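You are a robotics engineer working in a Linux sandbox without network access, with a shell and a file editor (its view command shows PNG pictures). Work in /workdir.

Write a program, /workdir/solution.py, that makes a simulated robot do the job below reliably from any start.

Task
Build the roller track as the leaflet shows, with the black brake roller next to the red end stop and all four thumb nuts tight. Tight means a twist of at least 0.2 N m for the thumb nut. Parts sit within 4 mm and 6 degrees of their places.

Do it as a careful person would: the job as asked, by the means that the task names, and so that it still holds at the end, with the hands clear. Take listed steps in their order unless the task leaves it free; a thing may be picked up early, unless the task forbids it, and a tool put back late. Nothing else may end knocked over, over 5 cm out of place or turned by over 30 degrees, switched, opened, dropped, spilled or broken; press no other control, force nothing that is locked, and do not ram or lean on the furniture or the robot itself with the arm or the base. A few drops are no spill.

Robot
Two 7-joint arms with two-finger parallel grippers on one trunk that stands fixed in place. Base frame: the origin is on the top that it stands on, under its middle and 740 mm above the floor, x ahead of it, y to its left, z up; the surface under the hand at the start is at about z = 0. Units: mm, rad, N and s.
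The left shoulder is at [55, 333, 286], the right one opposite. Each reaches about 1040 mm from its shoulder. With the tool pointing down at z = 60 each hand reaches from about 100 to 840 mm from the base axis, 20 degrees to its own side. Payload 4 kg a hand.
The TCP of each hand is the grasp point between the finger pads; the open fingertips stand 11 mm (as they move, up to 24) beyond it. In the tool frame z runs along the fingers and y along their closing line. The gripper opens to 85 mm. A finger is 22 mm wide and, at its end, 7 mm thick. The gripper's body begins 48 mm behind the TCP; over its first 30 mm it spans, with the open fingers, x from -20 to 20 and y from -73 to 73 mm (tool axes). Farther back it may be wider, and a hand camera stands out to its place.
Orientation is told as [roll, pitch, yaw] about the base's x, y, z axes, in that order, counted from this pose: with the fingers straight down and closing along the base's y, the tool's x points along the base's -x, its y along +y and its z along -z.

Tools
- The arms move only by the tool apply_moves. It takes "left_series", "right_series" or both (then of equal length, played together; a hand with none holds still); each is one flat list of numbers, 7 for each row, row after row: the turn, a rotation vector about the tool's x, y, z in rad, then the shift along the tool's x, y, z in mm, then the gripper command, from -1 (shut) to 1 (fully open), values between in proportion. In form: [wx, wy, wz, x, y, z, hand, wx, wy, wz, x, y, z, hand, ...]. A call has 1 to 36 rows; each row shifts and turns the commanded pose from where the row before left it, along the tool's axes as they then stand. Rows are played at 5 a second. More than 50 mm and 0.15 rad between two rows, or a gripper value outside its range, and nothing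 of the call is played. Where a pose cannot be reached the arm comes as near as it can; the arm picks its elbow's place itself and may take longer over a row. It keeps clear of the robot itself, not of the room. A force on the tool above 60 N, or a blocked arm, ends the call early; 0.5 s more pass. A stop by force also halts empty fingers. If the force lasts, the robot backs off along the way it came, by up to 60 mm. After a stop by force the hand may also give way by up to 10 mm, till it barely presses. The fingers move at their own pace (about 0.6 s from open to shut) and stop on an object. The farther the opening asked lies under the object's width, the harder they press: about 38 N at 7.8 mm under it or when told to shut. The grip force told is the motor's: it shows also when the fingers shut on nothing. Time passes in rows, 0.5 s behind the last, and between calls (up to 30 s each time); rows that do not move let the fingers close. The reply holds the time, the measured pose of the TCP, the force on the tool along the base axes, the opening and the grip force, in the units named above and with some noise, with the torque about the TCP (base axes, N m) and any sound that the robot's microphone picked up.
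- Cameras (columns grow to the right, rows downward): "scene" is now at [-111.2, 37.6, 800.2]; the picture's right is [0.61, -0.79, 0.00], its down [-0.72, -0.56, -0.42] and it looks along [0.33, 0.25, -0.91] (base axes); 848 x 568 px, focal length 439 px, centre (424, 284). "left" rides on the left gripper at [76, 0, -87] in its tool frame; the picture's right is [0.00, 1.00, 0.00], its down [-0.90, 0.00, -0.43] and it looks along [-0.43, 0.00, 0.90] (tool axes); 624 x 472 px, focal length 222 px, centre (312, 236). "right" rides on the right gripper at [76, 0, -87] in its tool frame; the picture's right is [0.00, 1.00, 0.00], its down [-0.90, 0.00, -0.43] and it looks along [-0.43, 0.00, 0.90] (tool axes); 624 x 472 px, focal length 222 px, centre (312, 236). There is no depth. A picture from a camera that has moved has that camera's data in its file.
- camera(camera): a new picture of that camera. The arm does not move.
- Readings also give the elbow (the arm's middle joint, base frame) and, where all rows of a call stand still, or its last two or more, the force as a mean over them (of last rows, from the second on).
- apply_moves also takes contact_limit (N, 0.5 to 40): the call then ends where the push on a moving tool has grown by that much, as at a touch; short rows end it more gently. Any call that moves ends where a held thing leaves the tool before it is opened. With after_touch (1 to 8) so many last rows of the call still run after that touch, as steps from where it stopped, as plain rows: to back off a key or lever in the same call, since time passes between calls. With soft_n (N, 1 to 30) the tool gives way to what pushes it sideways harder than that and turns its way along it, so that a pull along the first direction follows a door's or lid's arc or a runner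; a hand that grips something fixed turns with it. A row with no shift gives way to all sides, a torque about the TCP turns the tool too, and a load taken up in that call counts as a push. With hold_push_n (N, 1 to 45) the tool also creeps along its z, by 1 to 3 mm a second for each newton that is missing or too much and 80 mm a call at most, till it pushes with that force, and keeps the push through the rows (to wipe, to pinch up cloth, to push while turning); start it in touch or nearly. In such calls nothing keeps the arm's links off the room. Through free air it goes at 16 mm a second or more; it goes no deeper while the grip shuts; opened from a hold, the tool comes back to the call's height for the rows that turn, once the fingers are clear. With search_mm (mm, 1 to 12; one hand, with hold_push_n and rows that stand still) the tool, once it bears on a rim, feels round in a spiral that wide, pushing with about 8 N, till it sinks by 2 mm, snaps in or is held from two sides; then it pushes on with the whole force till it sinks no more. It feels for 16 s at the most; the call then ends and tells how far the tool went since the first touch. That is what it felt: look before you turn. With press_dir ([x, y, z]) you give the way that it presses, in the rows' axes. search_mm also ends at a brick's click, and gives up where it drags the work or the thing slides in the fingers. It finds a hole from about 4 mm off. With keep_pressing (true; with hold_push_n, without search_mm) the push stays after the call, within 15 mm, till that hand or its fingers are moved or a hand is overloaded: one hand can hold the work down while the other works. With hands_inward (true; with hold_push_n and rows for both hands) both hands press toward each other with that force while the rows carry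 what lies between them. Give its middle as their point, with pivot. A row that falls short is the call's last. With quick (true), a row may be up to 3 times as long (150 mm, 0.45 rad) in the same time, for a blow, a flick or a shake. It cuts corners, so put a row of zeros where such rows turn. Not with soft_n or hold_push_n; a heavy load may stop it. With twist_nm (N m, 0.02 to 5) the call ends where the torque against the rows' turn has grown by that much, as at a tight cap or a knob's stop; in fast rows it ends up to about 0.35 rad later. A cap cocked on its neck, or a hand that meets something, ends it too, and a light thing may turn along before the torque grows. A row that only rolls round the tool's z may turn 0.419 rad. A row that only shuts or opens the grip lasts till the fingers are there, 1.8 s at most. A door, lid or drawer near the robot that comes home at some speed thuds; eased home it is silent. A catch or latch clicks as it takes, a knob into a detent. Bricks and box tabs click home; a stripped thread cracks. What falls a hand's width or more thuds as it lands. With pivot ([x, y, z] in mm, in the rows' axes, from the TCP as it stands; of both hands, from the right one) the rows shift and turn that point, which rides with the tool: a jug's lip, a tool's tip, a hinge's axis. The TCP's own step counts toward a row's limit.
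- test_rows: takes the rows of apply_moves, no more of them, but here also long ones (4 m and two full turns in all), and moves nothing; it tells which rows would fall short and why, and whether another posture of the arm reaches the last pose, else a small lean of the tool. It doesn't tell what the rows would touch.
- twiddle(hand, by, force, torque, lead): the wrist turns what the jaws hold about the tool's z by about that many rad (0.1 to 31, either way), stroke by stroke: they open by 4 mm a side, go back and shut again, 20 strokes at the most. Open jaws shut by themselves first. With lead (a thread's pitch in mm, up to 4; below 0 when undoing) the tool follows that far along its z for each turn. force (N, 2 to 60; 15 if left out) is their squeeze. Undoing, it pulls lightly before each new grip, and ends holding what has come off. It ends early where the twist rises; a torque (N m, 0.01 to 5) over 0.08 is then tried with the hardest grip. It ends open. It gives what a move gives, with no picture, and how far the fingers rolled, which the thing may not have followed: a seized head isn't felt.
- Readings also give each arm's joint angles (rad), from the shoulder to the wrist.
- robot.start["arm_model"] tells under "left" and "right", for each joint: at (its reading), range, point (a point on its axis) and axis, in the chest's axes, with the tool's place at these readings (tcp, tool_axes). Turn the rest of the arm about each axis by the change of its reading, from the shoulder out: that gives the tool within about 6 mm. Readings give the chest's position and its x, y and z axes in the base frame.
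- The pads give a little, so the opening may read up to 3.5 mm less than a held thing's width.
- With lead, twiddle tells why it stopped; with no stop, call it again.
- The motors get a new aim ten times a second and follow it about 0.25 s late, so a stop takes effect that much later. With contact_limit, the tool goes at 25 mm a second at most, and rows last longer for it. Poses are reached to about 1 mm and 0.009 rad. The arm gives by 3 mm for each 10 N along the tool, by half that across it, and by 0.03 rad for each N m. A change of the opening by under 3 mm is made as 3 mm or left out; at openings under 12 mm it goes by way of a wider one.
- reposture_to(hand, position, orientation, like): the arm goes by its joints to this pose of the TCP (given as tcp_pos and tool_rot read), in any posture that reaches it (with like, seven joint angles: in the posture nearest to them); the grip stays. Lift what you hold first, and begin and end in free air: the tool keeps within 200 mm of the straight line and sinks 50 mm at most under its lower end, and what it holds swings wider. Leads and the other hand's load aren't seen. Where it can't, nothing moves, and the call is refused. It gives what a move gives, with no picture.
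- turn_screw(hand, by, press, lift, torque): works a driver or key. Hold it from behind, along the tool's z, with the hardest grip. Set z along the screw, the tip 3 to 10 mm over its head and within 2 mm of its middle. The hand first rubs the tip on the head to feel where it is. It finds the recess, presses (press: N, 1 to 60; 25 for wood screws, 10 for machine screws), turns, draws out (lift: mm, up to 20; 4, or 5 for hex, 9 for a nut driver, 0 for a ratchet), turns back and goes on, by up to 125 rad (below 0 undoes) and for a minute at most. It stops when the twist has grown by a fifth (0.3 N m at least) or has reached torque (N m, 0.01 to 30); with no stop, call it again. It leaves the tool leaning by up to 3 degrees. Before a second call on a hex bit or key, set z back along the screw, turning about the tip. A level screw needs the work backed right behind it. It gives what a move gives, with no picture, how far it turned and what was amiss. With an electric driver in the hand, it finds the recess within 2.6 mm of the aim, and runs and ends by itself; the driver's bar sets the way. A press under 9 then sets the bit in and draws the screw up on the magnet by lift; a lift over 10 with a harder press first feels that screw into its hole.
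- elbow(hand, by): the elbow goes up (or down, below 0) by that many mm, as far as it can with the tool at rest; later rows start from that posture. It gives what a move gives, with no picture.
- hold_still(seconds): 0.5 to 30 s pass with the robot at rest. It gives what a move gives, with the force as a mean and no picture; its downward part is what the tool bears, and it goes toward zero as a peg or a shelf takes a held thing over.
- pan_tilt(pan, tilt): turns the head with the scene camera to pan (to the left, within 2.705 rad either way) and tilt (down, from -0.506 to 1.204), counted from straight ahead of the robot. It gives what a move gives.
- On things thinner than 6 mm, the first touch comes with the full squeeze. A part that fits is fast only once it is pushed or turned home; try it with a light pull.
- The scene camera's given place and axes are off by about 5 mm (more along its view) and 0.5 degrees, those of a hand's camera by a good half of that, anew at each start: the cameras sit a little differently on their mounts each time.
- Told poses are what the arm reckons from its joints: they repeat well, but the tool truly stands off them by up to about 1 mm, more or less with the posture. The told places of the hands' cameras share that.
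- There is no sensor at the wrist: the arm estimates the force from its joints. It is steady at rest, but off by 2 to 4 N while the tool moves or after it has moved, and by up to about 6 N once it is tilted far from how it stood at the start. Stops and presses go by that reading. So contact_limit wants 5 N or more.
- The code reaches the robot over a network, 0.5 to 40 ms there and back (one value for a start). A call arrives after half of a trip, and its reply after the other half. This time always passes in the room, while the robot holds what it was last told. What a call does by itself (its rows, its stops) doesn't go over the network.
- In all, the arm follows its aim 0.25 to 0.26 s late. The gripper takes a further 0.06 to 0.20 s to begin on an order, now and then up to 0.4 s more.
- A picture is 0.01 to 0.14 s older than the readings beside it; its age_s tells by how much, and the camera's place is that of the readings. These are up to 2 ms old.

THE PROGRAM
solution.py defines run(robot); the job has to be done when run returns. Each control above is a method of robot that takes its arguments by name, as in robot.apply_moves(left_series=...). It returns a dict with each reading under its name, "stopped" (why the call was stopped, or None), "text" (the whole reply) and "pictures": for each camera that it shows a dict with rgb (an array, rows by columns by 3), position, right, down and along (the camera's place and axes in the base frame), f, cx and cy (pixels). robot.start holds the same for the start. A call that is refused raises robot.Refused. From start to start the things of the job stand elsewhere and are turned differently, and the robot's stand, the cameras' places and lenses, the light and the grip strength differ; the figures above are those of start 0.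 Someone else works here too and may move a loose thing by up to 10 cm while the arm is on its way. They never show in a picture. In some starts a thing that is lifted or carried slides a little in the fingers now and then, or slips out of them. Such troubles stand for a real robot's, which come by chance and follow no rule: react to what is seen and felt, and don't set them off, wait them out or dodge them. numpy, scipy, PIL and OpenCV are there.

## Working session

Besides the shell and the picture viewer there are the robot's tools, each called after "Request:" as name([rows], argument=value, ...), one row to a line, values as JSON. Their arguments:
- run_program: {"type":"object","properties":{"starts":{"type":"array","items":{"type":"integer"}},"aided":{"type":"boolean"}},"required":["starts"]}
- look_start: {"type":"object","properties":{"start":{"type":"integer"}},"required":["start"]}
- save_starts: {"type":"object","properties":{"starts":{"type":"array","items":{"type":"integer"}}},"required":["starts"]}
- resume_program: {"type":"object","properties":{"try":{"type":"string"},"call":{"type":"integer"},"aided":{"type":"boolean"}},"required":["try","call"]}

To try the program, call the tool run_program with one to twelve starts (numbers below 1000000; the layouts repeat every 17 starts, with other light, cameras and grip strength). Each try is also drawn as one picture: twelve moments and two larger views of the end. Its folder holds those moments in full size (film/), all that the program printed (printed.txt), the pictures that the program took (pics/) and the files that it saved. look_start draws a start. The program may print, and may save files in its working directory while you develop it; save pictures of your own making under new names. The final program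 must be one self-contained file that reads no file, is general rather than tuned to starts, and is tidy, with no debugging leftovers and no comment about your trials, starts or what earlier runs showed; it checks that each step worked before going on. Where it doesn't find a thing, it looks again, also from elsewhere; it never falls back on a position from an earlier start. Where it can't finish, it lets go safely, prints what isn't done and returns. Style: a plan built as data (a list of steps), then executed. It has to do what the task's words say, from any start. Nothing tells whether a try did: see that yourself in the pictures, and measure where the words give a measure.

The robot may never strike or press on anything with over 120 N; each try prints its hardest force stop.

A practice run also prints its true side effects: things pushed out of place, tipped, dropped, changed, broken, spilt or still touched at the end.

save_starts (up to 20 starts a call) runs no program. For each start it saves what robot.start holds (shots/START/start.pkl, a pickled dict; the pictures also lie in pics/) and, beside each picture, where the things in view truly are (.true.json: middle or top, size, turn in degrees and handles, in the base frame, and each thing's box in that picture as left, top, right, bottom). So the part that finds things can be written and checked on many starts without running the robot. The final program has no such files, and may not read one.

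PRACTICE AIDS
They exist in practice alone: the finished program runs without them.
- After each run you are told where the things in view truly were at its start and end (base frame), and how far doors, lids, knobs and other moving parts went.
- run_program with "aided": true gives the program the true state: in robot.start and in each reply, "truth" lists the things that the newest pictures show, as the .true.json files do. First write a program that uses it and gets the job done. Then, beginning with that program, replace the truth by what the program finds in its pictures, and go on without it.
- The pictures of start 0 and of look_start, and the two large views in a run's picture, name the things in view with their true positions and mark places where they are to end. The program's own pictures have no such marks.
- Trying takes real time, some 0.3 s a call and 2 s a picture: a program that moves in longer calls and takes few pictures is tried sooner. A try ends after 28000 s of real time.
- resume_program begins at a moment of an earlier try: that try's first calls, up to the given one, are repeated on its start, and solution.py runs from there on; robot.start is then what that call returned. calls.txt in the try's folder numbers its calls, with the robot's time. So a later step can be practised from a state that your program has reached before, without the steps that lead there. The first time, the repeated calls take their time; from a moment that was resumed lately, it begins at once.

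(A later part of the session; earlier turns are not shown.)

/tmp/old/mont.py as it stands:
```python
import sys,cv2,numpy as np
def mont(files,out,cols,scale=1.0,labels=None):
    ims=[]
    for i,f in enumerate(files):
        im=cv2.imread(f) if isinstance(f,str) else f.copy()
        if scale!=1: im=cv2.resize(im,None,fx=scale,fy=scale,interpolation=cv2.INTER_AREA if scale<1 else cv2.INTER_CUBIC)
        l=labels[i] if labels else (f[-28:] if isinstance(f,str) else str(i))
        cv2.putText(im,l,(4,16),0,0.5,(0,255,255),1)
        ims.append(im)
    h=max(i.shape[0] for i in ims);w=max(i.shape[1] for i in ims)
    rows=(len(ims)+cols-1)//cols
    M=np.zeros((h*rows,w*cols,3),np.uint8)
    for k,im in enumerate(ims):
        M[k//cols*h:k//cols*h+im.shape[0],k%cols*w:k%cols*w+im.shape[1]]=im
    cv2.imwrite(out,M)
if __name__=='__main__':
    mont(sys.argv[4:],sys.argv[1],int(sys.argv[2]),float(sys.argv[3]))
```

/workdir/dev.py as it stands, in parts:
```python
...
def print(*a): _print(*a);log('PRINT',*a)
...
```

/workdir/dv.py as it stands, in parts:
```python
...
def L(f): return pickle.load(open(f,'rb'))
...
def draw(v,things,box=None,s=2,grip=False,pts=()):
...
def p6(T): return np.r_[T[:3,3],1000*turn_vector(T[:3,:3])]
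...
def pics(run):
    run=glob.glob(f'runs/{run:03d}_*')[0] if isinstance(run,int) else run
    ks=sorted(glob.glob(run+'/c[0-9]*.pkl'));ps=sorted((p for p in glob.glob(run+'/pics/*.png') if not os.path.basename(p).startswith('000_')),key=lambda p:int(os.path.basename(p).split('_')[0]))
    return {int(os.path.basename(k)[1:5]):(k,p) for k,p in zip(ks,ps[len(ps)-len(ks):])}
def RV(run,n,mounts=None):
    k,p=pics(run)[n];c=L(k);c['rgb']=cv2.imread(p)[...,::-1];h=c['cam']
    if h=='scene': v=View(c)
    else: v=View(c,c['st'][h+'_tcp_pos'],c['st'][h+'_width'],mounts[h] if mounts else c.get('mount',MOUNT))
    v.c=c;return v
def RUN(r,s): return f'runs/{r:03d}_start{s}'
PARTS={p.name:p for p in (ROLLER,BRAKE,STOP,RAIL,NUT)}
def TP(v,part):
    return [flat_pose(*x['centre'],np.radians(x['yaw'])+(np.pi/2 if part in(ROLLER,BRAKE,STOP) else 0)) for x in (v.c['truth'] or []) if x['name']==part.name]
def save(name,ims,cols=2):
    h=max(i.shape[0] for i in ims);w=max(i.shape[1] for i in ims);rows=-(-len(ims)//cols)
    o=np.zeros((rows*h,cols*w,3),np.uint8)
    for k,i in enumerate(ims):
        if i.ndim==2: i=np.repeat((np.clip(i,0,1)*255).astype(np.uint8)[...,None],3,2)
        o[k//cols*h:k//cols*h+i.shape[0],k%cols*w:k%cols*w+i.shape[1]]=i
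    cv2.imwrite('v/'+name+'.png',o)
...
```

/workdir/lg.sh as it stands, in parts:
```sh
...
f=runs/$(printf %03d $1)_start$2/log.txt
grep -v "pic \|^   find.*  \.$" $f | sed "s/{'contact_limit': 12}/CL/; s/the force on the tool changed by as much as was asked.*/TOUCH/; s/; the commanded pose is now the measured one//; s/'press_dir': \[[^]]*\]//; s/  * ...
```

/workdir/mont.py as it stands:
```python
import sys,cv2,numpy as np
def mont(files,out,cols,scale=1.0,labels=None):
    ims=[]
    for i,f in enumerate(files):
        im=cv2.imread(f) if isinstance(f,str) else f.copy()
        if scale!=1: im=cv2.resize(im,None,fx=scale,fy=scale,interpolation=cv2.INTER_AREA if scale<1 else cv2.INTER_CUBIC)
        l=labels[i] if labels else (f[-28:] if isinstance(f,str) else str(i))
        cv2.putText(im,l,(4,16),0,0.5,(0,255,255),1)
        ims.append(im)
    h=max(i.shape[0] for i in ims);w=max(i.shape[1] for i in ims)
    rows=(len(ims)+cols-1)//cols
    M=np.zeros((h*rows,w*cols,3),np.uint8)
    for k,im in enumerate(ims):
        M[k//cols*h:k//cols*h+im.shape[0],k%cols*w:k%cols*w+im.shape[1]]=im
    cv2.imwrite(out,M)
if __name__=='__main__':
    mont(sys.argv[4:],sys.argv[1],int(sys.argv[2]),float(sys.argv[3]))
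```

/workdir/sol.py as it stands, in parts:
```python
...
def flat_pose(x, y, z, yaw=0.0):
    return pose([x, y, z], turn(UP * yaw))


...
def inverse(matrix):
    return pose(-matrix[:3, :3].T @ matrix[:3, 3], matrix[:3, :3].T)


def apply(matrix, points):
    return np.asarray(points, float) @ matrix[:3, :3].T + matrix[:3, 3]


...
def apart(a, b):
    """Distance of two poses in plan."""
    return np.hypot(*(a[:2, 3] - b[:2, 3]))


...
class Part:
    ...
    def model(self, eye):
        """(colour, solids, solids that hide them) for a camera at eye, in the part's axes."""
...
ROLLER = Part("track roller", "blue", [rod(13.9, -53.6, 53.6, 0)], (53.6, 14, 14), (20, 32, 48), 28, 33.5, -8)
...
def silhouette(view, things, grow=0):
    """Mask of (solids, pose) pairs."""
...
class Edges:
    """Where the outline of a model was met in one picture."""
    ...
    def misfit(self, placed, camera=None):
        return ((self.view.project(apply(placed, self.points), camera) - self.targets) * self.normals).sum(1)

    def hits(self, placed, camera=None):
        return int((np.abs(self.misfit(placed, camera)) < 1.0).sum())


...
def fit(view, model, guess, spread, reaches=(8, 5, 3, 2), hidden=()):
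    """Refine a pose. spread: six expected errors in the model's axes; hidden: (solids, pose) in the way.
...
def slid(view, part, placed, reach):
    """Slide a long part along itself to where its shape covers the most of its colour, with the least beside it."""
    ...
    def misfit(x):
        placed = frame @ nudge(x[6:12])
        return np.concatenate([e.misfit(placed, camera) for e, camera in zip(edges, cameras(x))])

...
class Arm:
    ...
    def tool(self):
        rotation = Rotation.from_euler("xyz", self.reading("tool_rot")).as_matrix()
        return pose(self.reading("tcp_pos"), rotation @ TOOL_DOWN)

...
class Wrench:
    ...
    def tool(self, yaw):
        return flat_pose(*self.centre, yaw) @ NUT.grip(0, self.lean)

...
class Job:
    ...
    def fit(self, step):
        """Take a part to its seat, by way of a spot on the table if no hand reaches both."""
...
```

View /workdir/v/a.png

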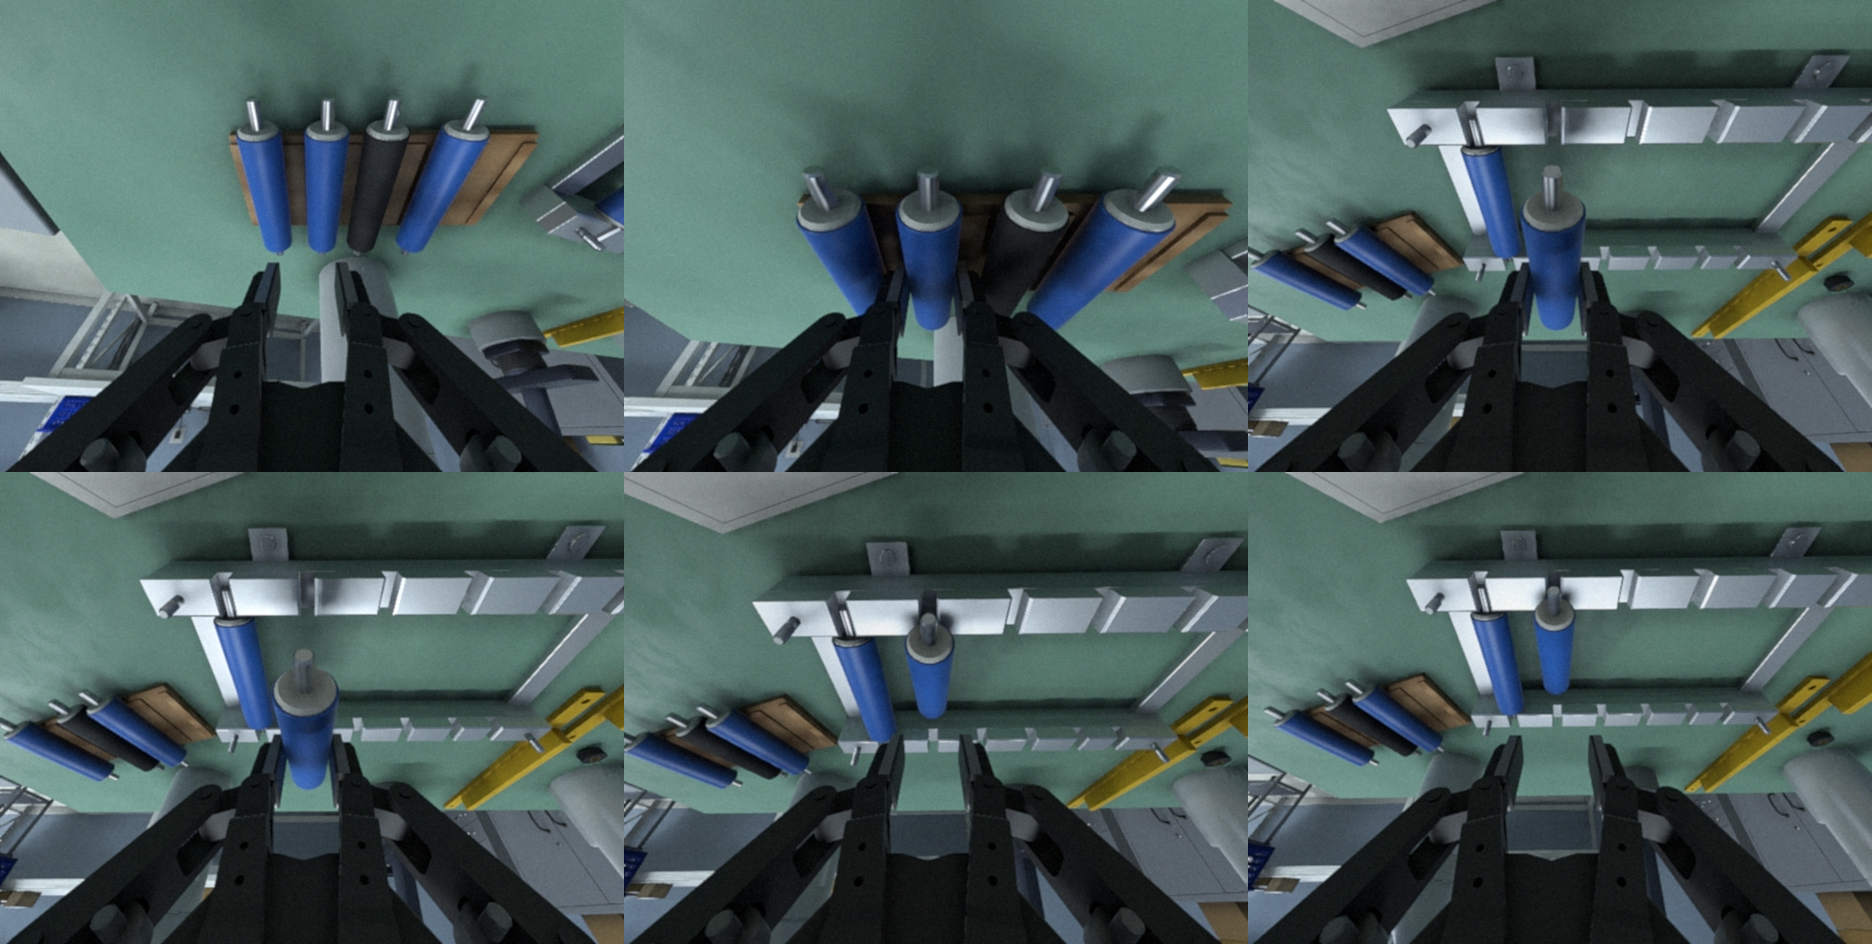

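View /workdir/v/b.png

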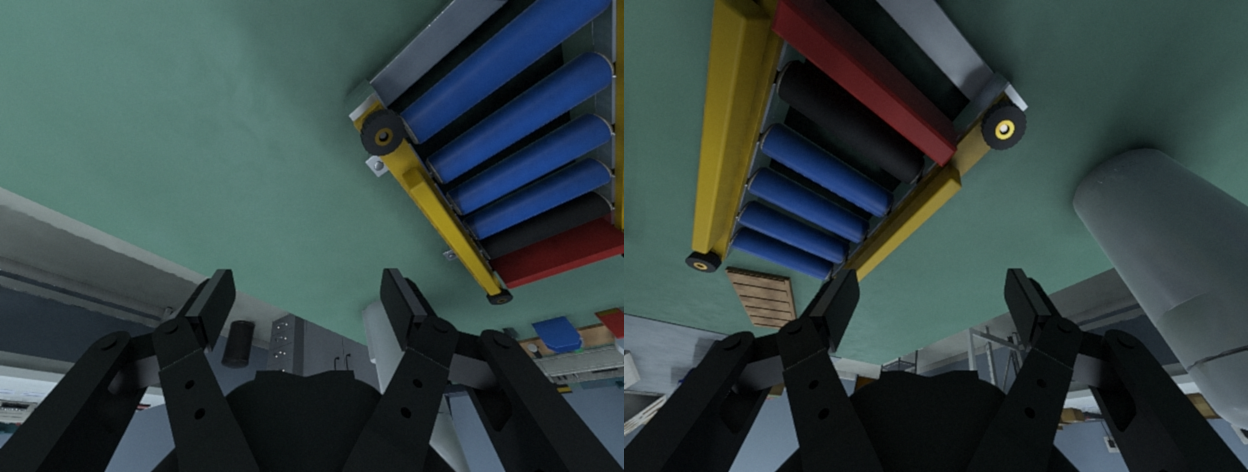

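Request:
run_program(starts=[1012], aided=true)

```text
start 1012: the program ran to its end; ended at 976 s after 566 calls; force stops 0; side effects: none; picture: runs/057_start1012/film.png
truly, at the start (base frame, mm): track roller middle [176.0, 461.0, 22.0], turned 108.0 degrees; track roller middle [190.0, 420.0, 22.0], turned 108.0 degrees; track roller middle [216.0, 338.0, 22.0], turned 108.0 degrees; track roller middle [230.0, 297.0, 22.0], turned 108.0 degrees; brake roller middle [201.0, 384.0, 22.0], turned 108.0 degrees; end stop middle [415.0, -238.0, 26.0], turned -95.0 degrees; guide rail middle [101.0, -152.0, 16.0], turned 178.0 degrees; guide rail middle [340.0, -197.0, 16.0], turned 0.0 degrees; thumb nut middle [147.0, -256.0, 8.0], turned 91.0 degrees; thumb nut middle [288.0, -331.0, 8.0], turned 54.0 degrees; thumb nut middle [282.0, -253.0, 8.0], turned 60.0 degrees; thumb nut middle [500.0, -306.0, 8.0], turned -158.0 degrees; leaflet middle [548.0, 77.0, 133.0], turned -77.0 degrees; yellow route label middle [266.0, 756.0, 75.0], turned -90.0 degrees; roller rest middle [202.0, 382.0, 6.0], turned -72.0 degrees
truly, at the end (base frame, mm): track roller middle [305.0, 96.0, 30.0], turned 90.0 degrees; track roller middle [305.0, 45.0, 30.0], turned 90.0 degrees; track roller middle [305.0, 145.0, 30.0], turned 90.0 degrees; track roller middle [305.0, 195.0, 30.0], turned 90.0 degrees; brake roller middle [306.0, -5.0, 30.0], turned 90.0 degrees; end stop middle [306.0, -45.0, 40.0], turned -90.0 degrees; guide rail middle [237.0, 69.0, 56.0], turned 90.0 degrees; guide rail middle [372.0, 70.0, 56.0], turned 90.0 degrees; thumb nut middle [237.0, -82.0, 56.0], turned 9.0 degrees; thumb nut middle [373.0, 222.0, 56.0],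 turned 131.0 degrees; thumb nut middle [237.0, 222.0, 56.0], turned -4.0 degrees; thumb nut middle [373.0, -82.0, 56.0], turned 141.0 degrees; yellow route label middle [266.0, 756.0, 75.0], turned -90.0 degrees; purple route label middle [266.0, 817.0, 75.0], turned -90.0 degrees; narrow label roll middle [405.0, -605.0, 37.0], turned 0.0 degrees; print head middle [305.0, -605.0, 19.0], turned -90.0 degrees
fit track roller 3: the track roller did not go into its seat
The track is built.
```

```bash
cd /workdir && awk '/^== 3 /{f=1} /^== 5 /{f=0} f' runs/057_start1012/log.txt | sed "s/{'contact_limit': 12}/CL/; s/the force on the tool changed by as much as was asked.*/TOUCH/; s/; the commanded pose is now the measured one//; s/'press_dir': \[[^]]*\]//; s/  */ /g; s/apply //" | grep -v "find.* \.$" | cut -c1-230; grep calibrate runs/057_start1012/log.txt; cat runs/056_start1012/pics/059_left.json
```

```text
== 3 fit track roller 2 call 37 t=63.4 cpu=5
 [38 r 30 t=70.3] [ 289.4 -691.8 330.5] w 33.1 0.1 F [-1. 0.6 0.9] Tz -0.03 q [-0.4 0.4 0.9 -1.6] 
 choose left 1.92 [ 216. 337.2 24.1 -160.6 0. ] lean -0.4 off -7 relay False sweep False
 [40 l 13 t=73.5] [221.2 339.4 110. ] w 33.4 0.1 F [ 0. -1.7 0.6] Tz 0.05 q [-0.8 0.5 -0.8 -0.6] 
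 [41 pic left]
 choose left 0.28 [ 215.6 339.2 21.2 -161.2 -0. ] lean -0.4 off -7 relay False sweep False
 [43 l 2 t=74.8] [220.9 341. 72.9] w 33.4 0.0 F [ 0.4 -1.9 -1.1] Tz 0.02 q [-0.7 0.6 -0.8 -0.7] 
 [44 l 3 t=76.0] [222.7 342.2 74. ] w 33.4 0.0 F [-0.4 -0.6 -0.1] Tz 0.04 q [-0.7 0.6 -0.8 -0.7] 
 [45 l 7 t=77.9] CL [222.6 341.9 38.6] w 33.4 0.1 F [-1.4 -2. 0.2] Tz 0.04 q [-0.7 0.7 -0.6 -0.8] 
 [46 l 1 t=79.1] [222.7 341.9 38.6] w 27.4 43.8 F [-1.2 -2. 0.1] Tz 0.03 q [-0.7 0.7 -0.6 -0.8] 
 [47 pic left]
 measure_load [ 0.2 0. 18.6 -0.3 396.9 -1.3] change [-0.6 0.2 -3.1] err [ 0.1 0.6 -0.7] -0.3
 [48 l 12 t=82.1] [311.4 145.3 117.2] w 27.4 44.0 F [-0.7 -0.1 -1.9] Tz -0.05 q [-0.1 0.7 -0.9 -0.9] 
 [49 pic left]
 measure_load [ 0.3 -0.1 18.6 -0.6 395.6 -3. ] change [-0.1 -0. -1.4] err [ 0.5 0.3 -0.1] 0.2
 seat_in [ 0.4 0.2 -0.1 0. 0. 2.4]
 [50 l 2 t=83.2] [310.9 146.4 78. ] w 27.4 43.7 F [ 0.8 -0.1 0.1] Tz 0.02 q [-0.1 0.8 -0.8 -0.9] 
 [51 l 3 t=84.3] [313. 145.6 78.3] w 27.4 43.7 F [-1.3 -0.8 -1.8] Tz 0.03 q [-0.1 0.8 -0.8 -0.9] 
 [52 l 7 t=86.2] CL [312.4 145.4 47.1] w 27.4 43.6 F [-1.7 -0.9 4.8] Tz 0.13 q [-0. 0.9 -0.8 -0.9] 
 [53 l 1 t=87.6] [312.3 145.5 47. ] w 33.4 0.0 F [-1.2 -0.8 0.5] Tz 0.13 q [-0. 0.9 -0.8 -0.9] 
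 [54 l 4 t=89.0] [313. 145.2 110. ] w 33.4 0.1 F [-0.8 -1. -1.9] Tz -0.15 q [-0.1 0.7 -0.8 -0.9] 
 [55 pic left]
 seat_in [ 0.4 0.2 -0.2 0. 0. 2.4]
 seated fit track roller 2 [ 0. -0.1 -0.4 -0. -1.7 2.7] err [ 0.1 0.6 -0.4] 0.2
== 4 fit track roller 3 call 55 t=89.0 cpu=6
 choose left 0.28 [ 173.4 463.3 20.1 -161.6 0. ] lean -0.4 off -7 relay False sweep False
 [57 l 11 t=92.1] [178.4 465. 109.7] w 33.4 0.1 F [-0.3 -1.3 0.2] Tz -0.02 q [-1.2 0.5 -0.8 -0.2] 
 [58 pic left]
 choose left -0.19 [ 175.6 460.9 20.6 -161.8 -0. ] lean -0.4 off -7 relay False sweep False
 [60 l 2 t=93.3] [180.9 462.5 73.3] w 33.4 0.1 F [-1.5 -1.5 0.4] Tz 0.11 q [-1.1 0.6 -0.7 -0.4] 
 [61 l 3 t=94.4] [182.8 463.7 72.8] w 33.4 0.0 F [-1.7 -0.6 0.3] Tz 0.01 q [-1.1 0.6 -0.7 -0.3] 
 [62 l 7 t=96.4] CL [182.9 463.8 38.7] w 33.4 0.0 F [-1.8 0.1 0.3] Tz 0.19 q [-1.1 0.7 -0.6 -0.5] 
 [63 l 1 t=97.5] [183. 463.8 38.7] w 27.7 43.6 F [-1.3 -0.5 0.2] Tz 0.18 q [-1.1 0.7 -0.6 -0.5] 
 [64 pic left]
 measure_load [ -4.8 -0.2 24.6 0.2 357.3 1.1] change [ 6. -2.8 -42.7] err [-6.3 -1.3 -4.2] 0.2
 [65 l 16 t=101.6] [317.6 95.2 121.5] w 27.7 44.0 F [-0.7 -0.1 -1.5] Tz -0.04 q [ 0. 0.7 -0.9 -1. ] 
 [66 pic left]
 measure_load [ -4.7 -0.2 24.4 0. 356.5 0.2] change [-0.2 0.2 -0.8] err [-6.4 0.5 -3.7] 0.1
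 seat_in [0.3 0.1 0.1 0. 0. 2.5]
 [67 l 2 t=102.7] [317.3 96.1 82.6] w 27.7 44.0 F [-1.2 -1.7 -0.9] Tz 0.02 q [ 0.1 0.8 -0.8 -1. ] 
 [68 l 3 t=103.8] [318.8 95.4 82.3] w 27.7 44.1 F [-0.8 -0.6 -0.8] Tz -0.05 q [ 0. 0.8 -0.8 -1. ] 
 [69 l 7 t=105.7] CL [317.9 94.9 63.2] w 27.4 43.7 F [ 0. -1.6 -1.3] Tz -0.17 q [ 0.1 0.8 -0.8 -1. ] stopped in row 7 (left hand): TOUCH
 [70 l 4 t=107.1] {'hold_push_n': 8, } [317.9 95. 59.6] w 27.4 44.1 F [-2.9 -2.1 6.9] Tz 0.05 q [ 0.1 0.8 -0.8 -1. ] 
 [71 l 4 t=121.3] {'hold_push_n': 8, , 'search_mm': 4} [313.2 94.8 45. ] w 27.4 43.7 F [-1.5 -2.2 1.4] Tz 0.02 q [ 0.1 1. -0.7 -0.9] the left tool went since the first touch: [-4.8, -0.1, -14.3] | stopped in row 4 (left hand): it 
 [72 l 3 t=122.5] CL [313.1 95.1 56.7] w 27.4 43.2 F [-0.5 -1.1 -0.6] Tz -0.2 q [ 0.1 0.9 -0.8 -0.9] 
 [73 l 7 t=124.4] [317.3 95.7 122.1] w 27.4 43.7 F [-0.1 -1.1 -1.1] Tz 0.0 q [ 0. 0.7 -0.8 -0.9] 
 [74 pic left]
 measure_load [ -4.5 -0.4 26.9 -0.6 471. -2.4] change [ 0.7 -2.4 114.5] err [-7.3 -0. -4.5] -1.7
 seat_in [0.3 0.3 0. 0. 0. 2.9]
 [75 l 2 t=125.7] [320.8 96.3 82.4] w 27.4 43.7 F [-0.7 -1.2 0.4] Tz 0.05 q [ 0.1 0.9 -0.8 -0.9] 
 [76 l 3 t=126.9] [322. 95.1 84.1] w 27.4 43.8 F [-0.3 -1. 0.3] Tz -0.07 q [ 0.1 0.9 -0.8 -0.9] 
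 [77 l 7 t=128.9] CL [321.9 94.7 61.1] w 27.4 43.4 F [-0.9 -0.6 1.1] Tz 0.15 q [ 0.1 0.9 -0.7 -0.9] stopped in row 7 (left hand): TOUCH
 [78 l 4 t=130.3] {'hold_push_n': 8, } [321.9 95. 61. ] w 27.4 44.1 F [-2.1 -2.7 6. ] Tz 0.02 q [ 0.1 0.9 -0.7 -0.9] 
 [79 l 4 t=147.0] {'hold_push_n': 8, , 'search_mm': 4} [315. 98.8 58.1] w 27.4 43.6 F [-5. -1.1 5.3] Tz -0.12 q [ 0.1 0.9 -0.7 -0.9] the left tool went since the first touch: [-6.8, 3.8, -2.7]
 [80 l 3 t=148.2] CL [318.1 98.5 68.8] w 27.4 43.4 F [-0.8 -1.3 -0.9] Tz -0.2 q [ 0.1 0.9 -0.7 -0.9] 
 [81 l 6 t=149.9] [324.4 94.8 120.2] w 27.4 43.5 F [-1.3 -1. -1.5] Tz 0.02 q [ 0.1 0.8 -0.8 -0.9] 
 [82 pic left]
 measure_load [ -3.3 -0.2 24.9 -0.4 639. -2.4] change [ -2. 1.2 167.9] err [-5.9 0.1 -2.4] -1.9
 seat_in [ 0.5 0.3 -0. 0. 0. 2.8]
 [83 l 3 t=151.4] CL [324.4 95.1 132.8] w 27.4 43.3 F [-0.7 -1.6 -1.6] Tz -0.19 q [ 0.1 0.8 -0.8 -0.9] 
PRINT fit track roller 3: the track roller did not go into its seat
 [84 l 6 t=153.5] [141. 123.3 117.3] w 27.4 44.0 F [ 0. -1.8 -1.6] Tz -0.19 q [ 0. 0.7 -0.9 -1. ] 
 [85 pic left]
 measure_load [ -3.5 -0. 24.6 -0.3 636.8 -2.1] change [-0. 0.3 -2.1] err [-5.5 -0.6 -1.3] 0.1
 [86 l 18 t=157.9] CL [139.8 123. 30.3] w 27.4 43.7 F [-0.8 -0.8 3.2] Tz 0.07 q [ 0.2 0.9 -0.7 -1. ] 
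 [87 l 1 t=158.7] CL [140.3 123.1 30.9] w 27.4 44.1 F [ 0.2 -1.4 2.3] Tz -0.06 q [ 0.2 0.9 -0.7 -1. ] 
 [88 l 1 t=160.1] [140.7 123.3 29.8] w 34.6 0.1 F [-0.7 -0.7 0.4] Tz -0.08 q [ 0.2 0.9 -0.7 -1. ] 
 [89 l 4 t=161.5] [140.5 123.6 109.4] w 34.6 0.0 F [ 0.4 -2.5 0.9] Tz -0.24 q [ 0.1 0.7 -0.9 -1. ] 
 [90 pic left]
 [91 l 18 t=165.8] [295.6 691. 330.5] w 34.6 0.1 F [0. 1.2 0.1] Tz 0.03 q [-1.3 0.3 -0.5 -0.4] 
 choose right -0.19 [128. 123.5 12.1 179.9 -0. ] lean -0.0 off 0 relay False sweep False
 [93 r 27 t=171.8] [128. 123.5 107.9] w 33.1 0.0 F [-0.3 0. -0.9] Tz 0.03 q [ 1.3 0.6 -0.1 -1.5] 
 [94 pic right]
 [95 r 4 t=173.2] [127.8 13.4 123.3] w 33.1 0.1 F [ 0. 1.4 -0.7] Tz 0.0 q [ 1.3 0.4 -0.1 -1.5] 
 [96 pic right]
 [97 r 4 t=174.5] [128.3 124.1 107.7] w 33.1 0.0 F [0.3 1.7 0. ] Tz 0.17 q [ 1.3 0.6 -0.1 -1.5] 
 choose right -1.89 [128.3 123.6 13.7 179.7 -0. ] lean -0.0 off 0 relay False sweep False
 [99 r 2 t=175.7] [128.7 123.6 61.6] w 33.1 0.1 F [-0.1 2.6 0. ] Tz 0.03 q [ 1.3 0.7 -0.1 -1.5] 
 [100 r 7 t=177.7] CL [128.1 123.8 29.9] w 33.1 0.2 F [-0.1 1.8 0.6] Tz 0.17 q [ 1.4 0.7 -0.1 -1.5] 
 [101 r 1 t=178.6] [128.5 123.9 30.3] w 27.4 43.8 F [0.1 1.5 0.4] Tz 0.15 q [ 1.4 0.7 -0.1 -1.5] 
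 [102 pic right]
 measure_load [ 0. -0.2 16.8 -0. 5.9 -0.4] change [-0.2 -0.2 5.9] err [-0.5 -0. -0.5] -0.3
 [103 r 11 t=181.6] [306. 95.5 115.4] w 27.4 43.8 F [ 1. -0.3 -1.4] Tz 0.06 q [ 1. 0.6 -0.1 -1.1] 
 [104 pic right]
 measure_load [ 0.1 -0.4 17.2 -0. 8.7 -1.3] change [-0.1 -0.3 2.8] err [-0. -0.2 -0.8] -0.2
 seat_in [ 0.1 -0.1 0. 0. 0. -0.5]
 [105 r 2 t=182.7] [305.4 93.7 76.4] w 27.4 43.5 F [ 0.3 1. -0.6] Tz -0.01 q [ 1. 0.7 -0.1 -1.1] 
 [106 r 3 t=183.8] [305.7 96.2 78.2] w 27.4 44.1 F [-2.4 0.4 -2.5] Tz -0.04 q [ 0.9 0.7 -0.1 -1.1] 
 [107 r 3 t=184.9] [305.2 95.3 78.1] w 27.4 43.7 F [-0.2 0.2 -1.6] Tz -0.07 q [ 1. 0.7 -0.1 -1.1] 
 [108 r 7 t=186.9] CL [304.6 95.3 46.5] w 27.4 43.7 F [-0.1 -0.2 1. ] Tz 0.03 q [ 1. 0.8 -0.1 -1.1] 
 [109 r 1 t=188.2] [304.5 95.2 46.4] w 33.1 0.0 F [ 0.3 0. -1.2] Tz -0.03 q [ 1. 0.8 -0.1 -1.1] 
 [110 r 4 t=189.6] [305.1 94.7 108.4] w 33.1 0.1 F [-0.8 2. -1.6] Tz -0.02 q [ 1. 0.6 -0.1 -1.1] 
 [111 pic right]
 seat_in [-0. -0.3 -0.3 0. 0. -0.4]
 seated fit track roller 3 [-1. -0.2 -1.6 0. -1.3 -1.5] err [-0.9 -0.6 -1.7] -0.0
   calibrate [305.2  70.7  -0.1 -89.9   0. ] [ 2.8 -1.1 -6.5  8.6  0.8 -0.7] [ 0.3  3.3 -2.6  2.   2.   0.7] leaflet [457.5  50.    0.   14.    0. ]
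{"position": [419.5, 144.3, 177.0], "right": [-0.0009, -1.0, 0.0015], "down": [-0.689, 0.0016, 0.7248], "along": [-0.7248, -0.0004, -0.689], "f": 221.6, "cx": 312.0, "cy": 236.0, "age_s": 0.08}
```

```bash
cd /workdir && cat > _t.py <<'E'
from dv import *
run=RUN(57,1012);ims=[]
def dr(v,part,P):
    eye=apply(inverse(P),v.camera[:3,3]);pts=[]
    for col,sol,bef in part.model(eye):
        e=Edges(v,sol,P,col,3,silhouette(v,[(bef,P)]));pts+=list(e.targets);print('     ',col,e.expected,len(e.targets),e.hits(P),np.median(e.misfit(P)).round(2))
    return draw(v,[(sol,P) for _,sol,_ in part.model(eye)],box=(250,150,375,345),s=5,pts=pts)
for n in (47,64):
    v=RV(run,n);hold=v.c['load'][1];ex=v.tool@hold
    T=min(TP(v,ROLLER),key=lambda p:apart(p,ex))
    if (T[:3,0]@ex[:3,0])<0: T=T@flat_pose(0,0,0,np.pi)
    print(n,'expected err',p6(inverse(T)@ex))
    b,s=fit(v,ROLLER.model,ex,[1.5, 0.4, 0.3, 0.002, 0.004, 0.003],(5,3,2,2));print('  first',p6(inverse(T)@b),s)
    g=slid(v,ROLLER,ex,53);b2,s2=fit(v,ROLLER.model,g,[4, 0.4, 3, 0.003, 0.05, 0.003],(10,6,3,2));print('  slid',p6(inverse(T)@g),p6(inverse(T)@b2),s2)
    ims+=[dr(v,ROLLER,b)]
    if n==64: ims+=[dr(v,ROLLER,b2)]
save('a',ims,3)
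E
python3 _t.py
```

```text
47 expected err [ 0.28 -0.58 -0.84  1.9   2.83 -7.14]
  first [-0.3  -0.53 -0.67  1.89 -0.23 -5.83] 0.5142857142857142
  slid [-1.72 -0.57 -0.84  1.9   2.83 -7.14] [-1.97 -0.56  0.35  1.93  6.03 -5.  ] 0.5420560747663551
      blue 39 39 34 -0.22
      not_blue 58 29 20 0.39
64 expected err [ 0.39 -0.5  -1.35 -1.76  7.25  4.46]
  first [ 0.17 -0.79 -1.27 -1.76  4.97  4.37] 0.4537037037037037
  slid [-1.61 -0.5  -1.34 -1.76  7.25  4.46] [ 0.25 -0.65 -0.75 -1.72 -4.19  4.84] 0.5181818181818182
      blue 42 42 28 -0.3
      not_blue 58 29 21 0.25
      blue 44 44 37 0.07
      not_blue 58 29 22 0.35
```

View /workdir/v/a.png

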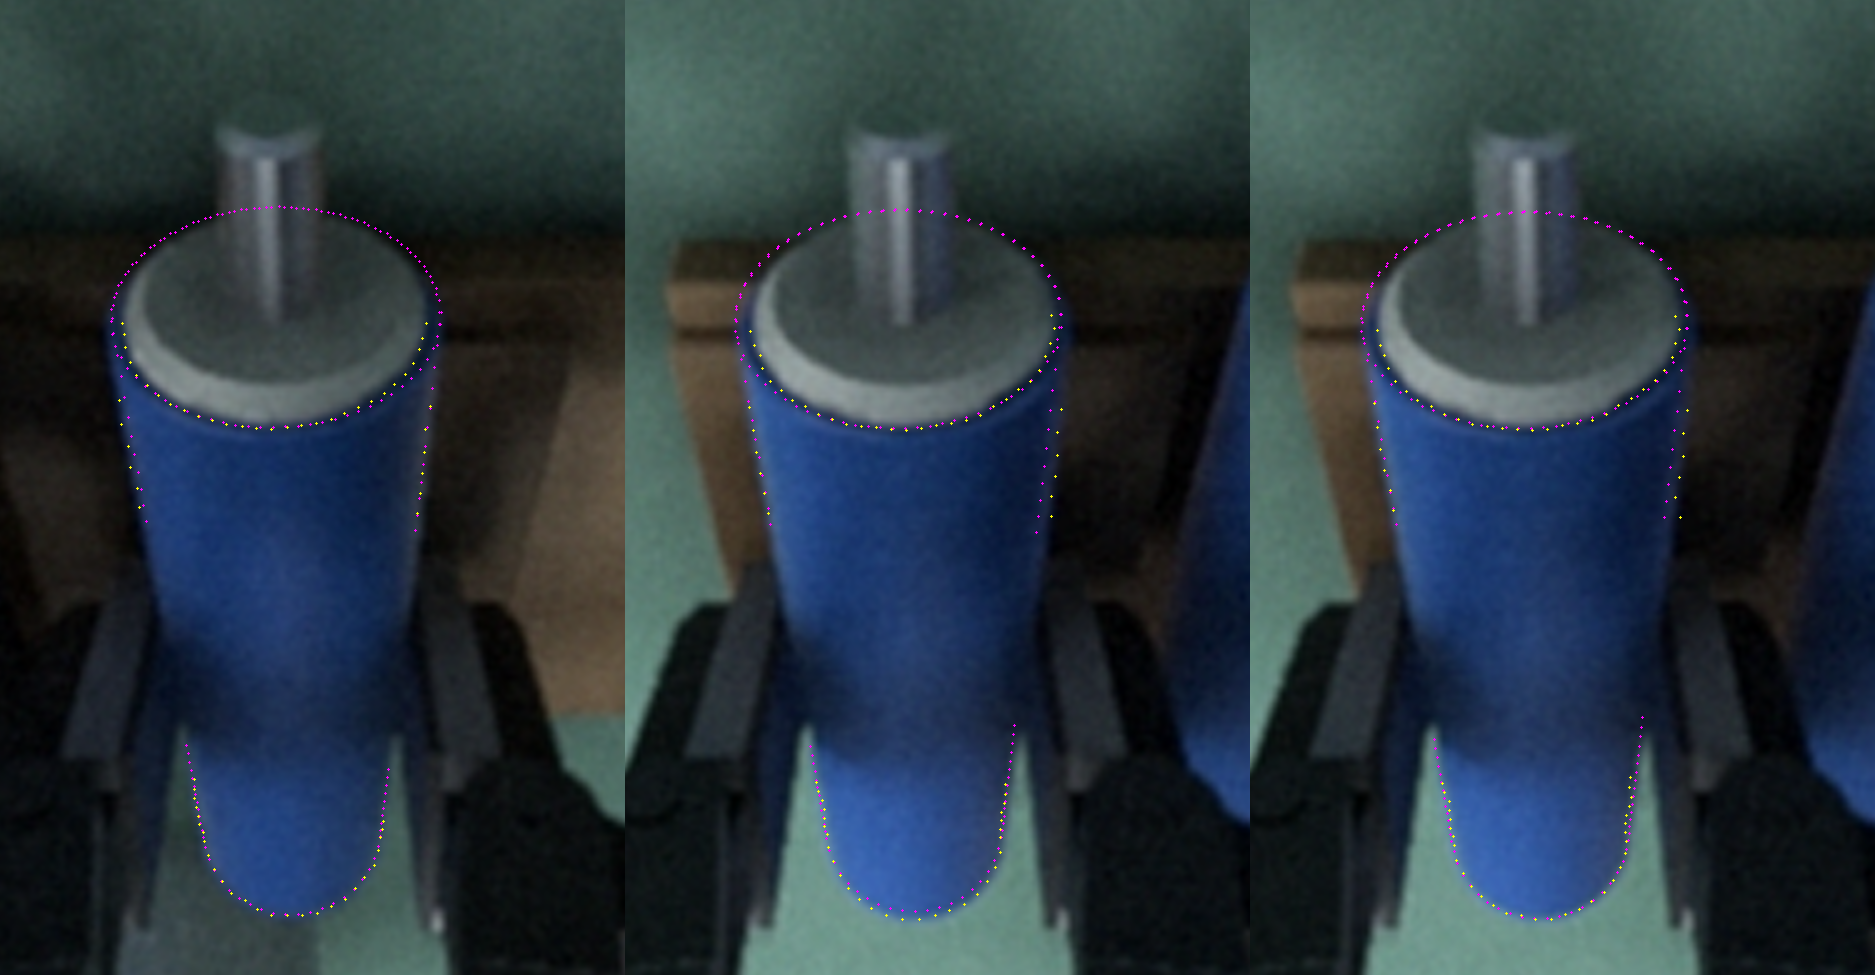

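```bash
cd /workdir && cat > _t.py <<'E'
from dv import *
r='runs/056_start1012/pics/'
ims=[]
for n in ('087','089','096','098','107','109','115','118','120','128','130','142','152','154','160','163'):
    i=cv2.imread(r+n+'_left.png')[40:380,100:540].copy();cv2.putText(i,n,(5,25),0,.8,(0,255,255),2);ims.append(i)
save('a',ims,4)
E
python3 _t.py
```

```text
(no output)
```

View /workdir/v/a.png

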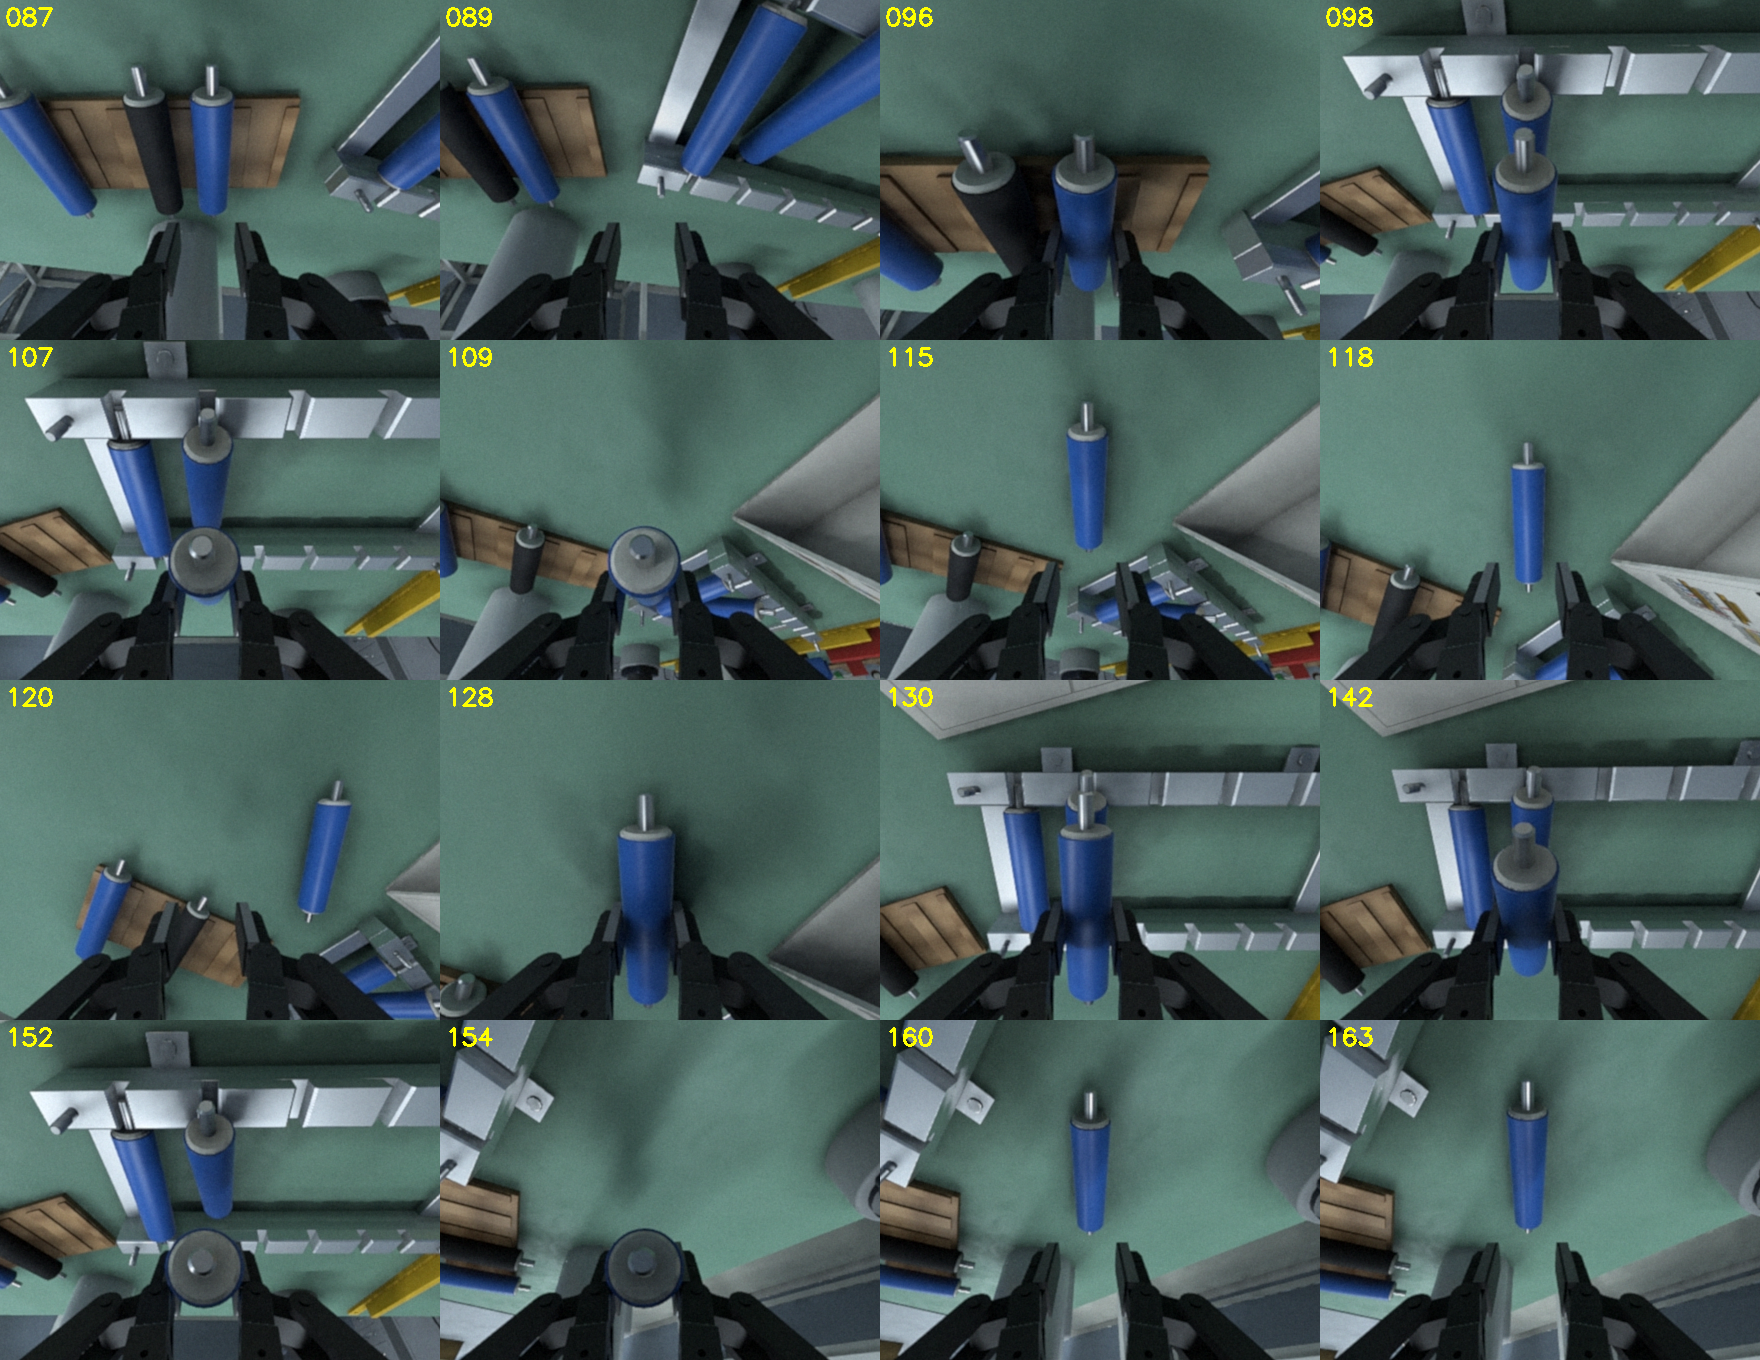

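```bash
cd /workdir && cat > t20.py <<'E'
from dv import *
# collect in-hand roller pictures with truth
D=[]
for run in sorted(glob.glob('runs/05[237]_*')):
    a,b=L(run+'/s02.pkl')['call'],L(run+'/s07.pkl')['call'];P=pics(run)
    for n in sorted(P):
        if not a<n<=b: continue
        c=L(P[n][0])
        if not c.get('load') or c['load'][0] not in('track roller','brake roller'): continue
        part=PARTS[c['load'][0]];v=RV(run,n);ex=v.tool@c['load'][1]
        xs=[x for x in c['truth'] if x['name']==part.name]
        if not xs: continue
        x=min(xs,key=lambda x:np.linalg.norm(x['centre']-ex[:3,3]))
        if abs(x.get('tilt',0))>2 and abs(x.get('tilt',0)-90)>2: pass
        T=flat_pose(*x['centre'],np.radians(x['yaw'])+np.pi/2)
        if T[:3,0]@ex[:3,0]<0: T=T@flat_pose(0,0,0,np.pi)
        D.append((run,n,part.name,T,ex,x.get('tilt')))
pickle.dump(D,open('/tmp/inhand.pkl','wb'));print(len(D),[d[5] for d in D[:20]])
print(np.unique([round(np.arcsin((inverse(d[3])@RV(d[0],d[1]).tool)[0,2]),1) for d in D],return_counts=True))
E
python3 t20.py; cat > _t.py <<'E'
from dv import *
r='runs/056_start1012/pics/'
i=cv2.imread(r+'154_left.png')[225:345,250:370];j=cv2.imread(r+'128_left.png')[110:230,246:366];k=cv2.imread(r+'096_left.png')[140:260,246:366]
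save('a',[cv2.resize(x,None,fx=5,fy=5,interpolation=2) for x in (i,j,k)],3)
E
python3 _t.py
```

```text
175 [90, 92, 90, 90, 90, 90, 90, 90, 90, 90, 90, 90, 90, 90, 90, 90, 90, 90, 90, 90]
(array([-0. ,  0.2,  0.4,  0.5,  0.6]), array([88, 60, 25,  1,  1]))
```

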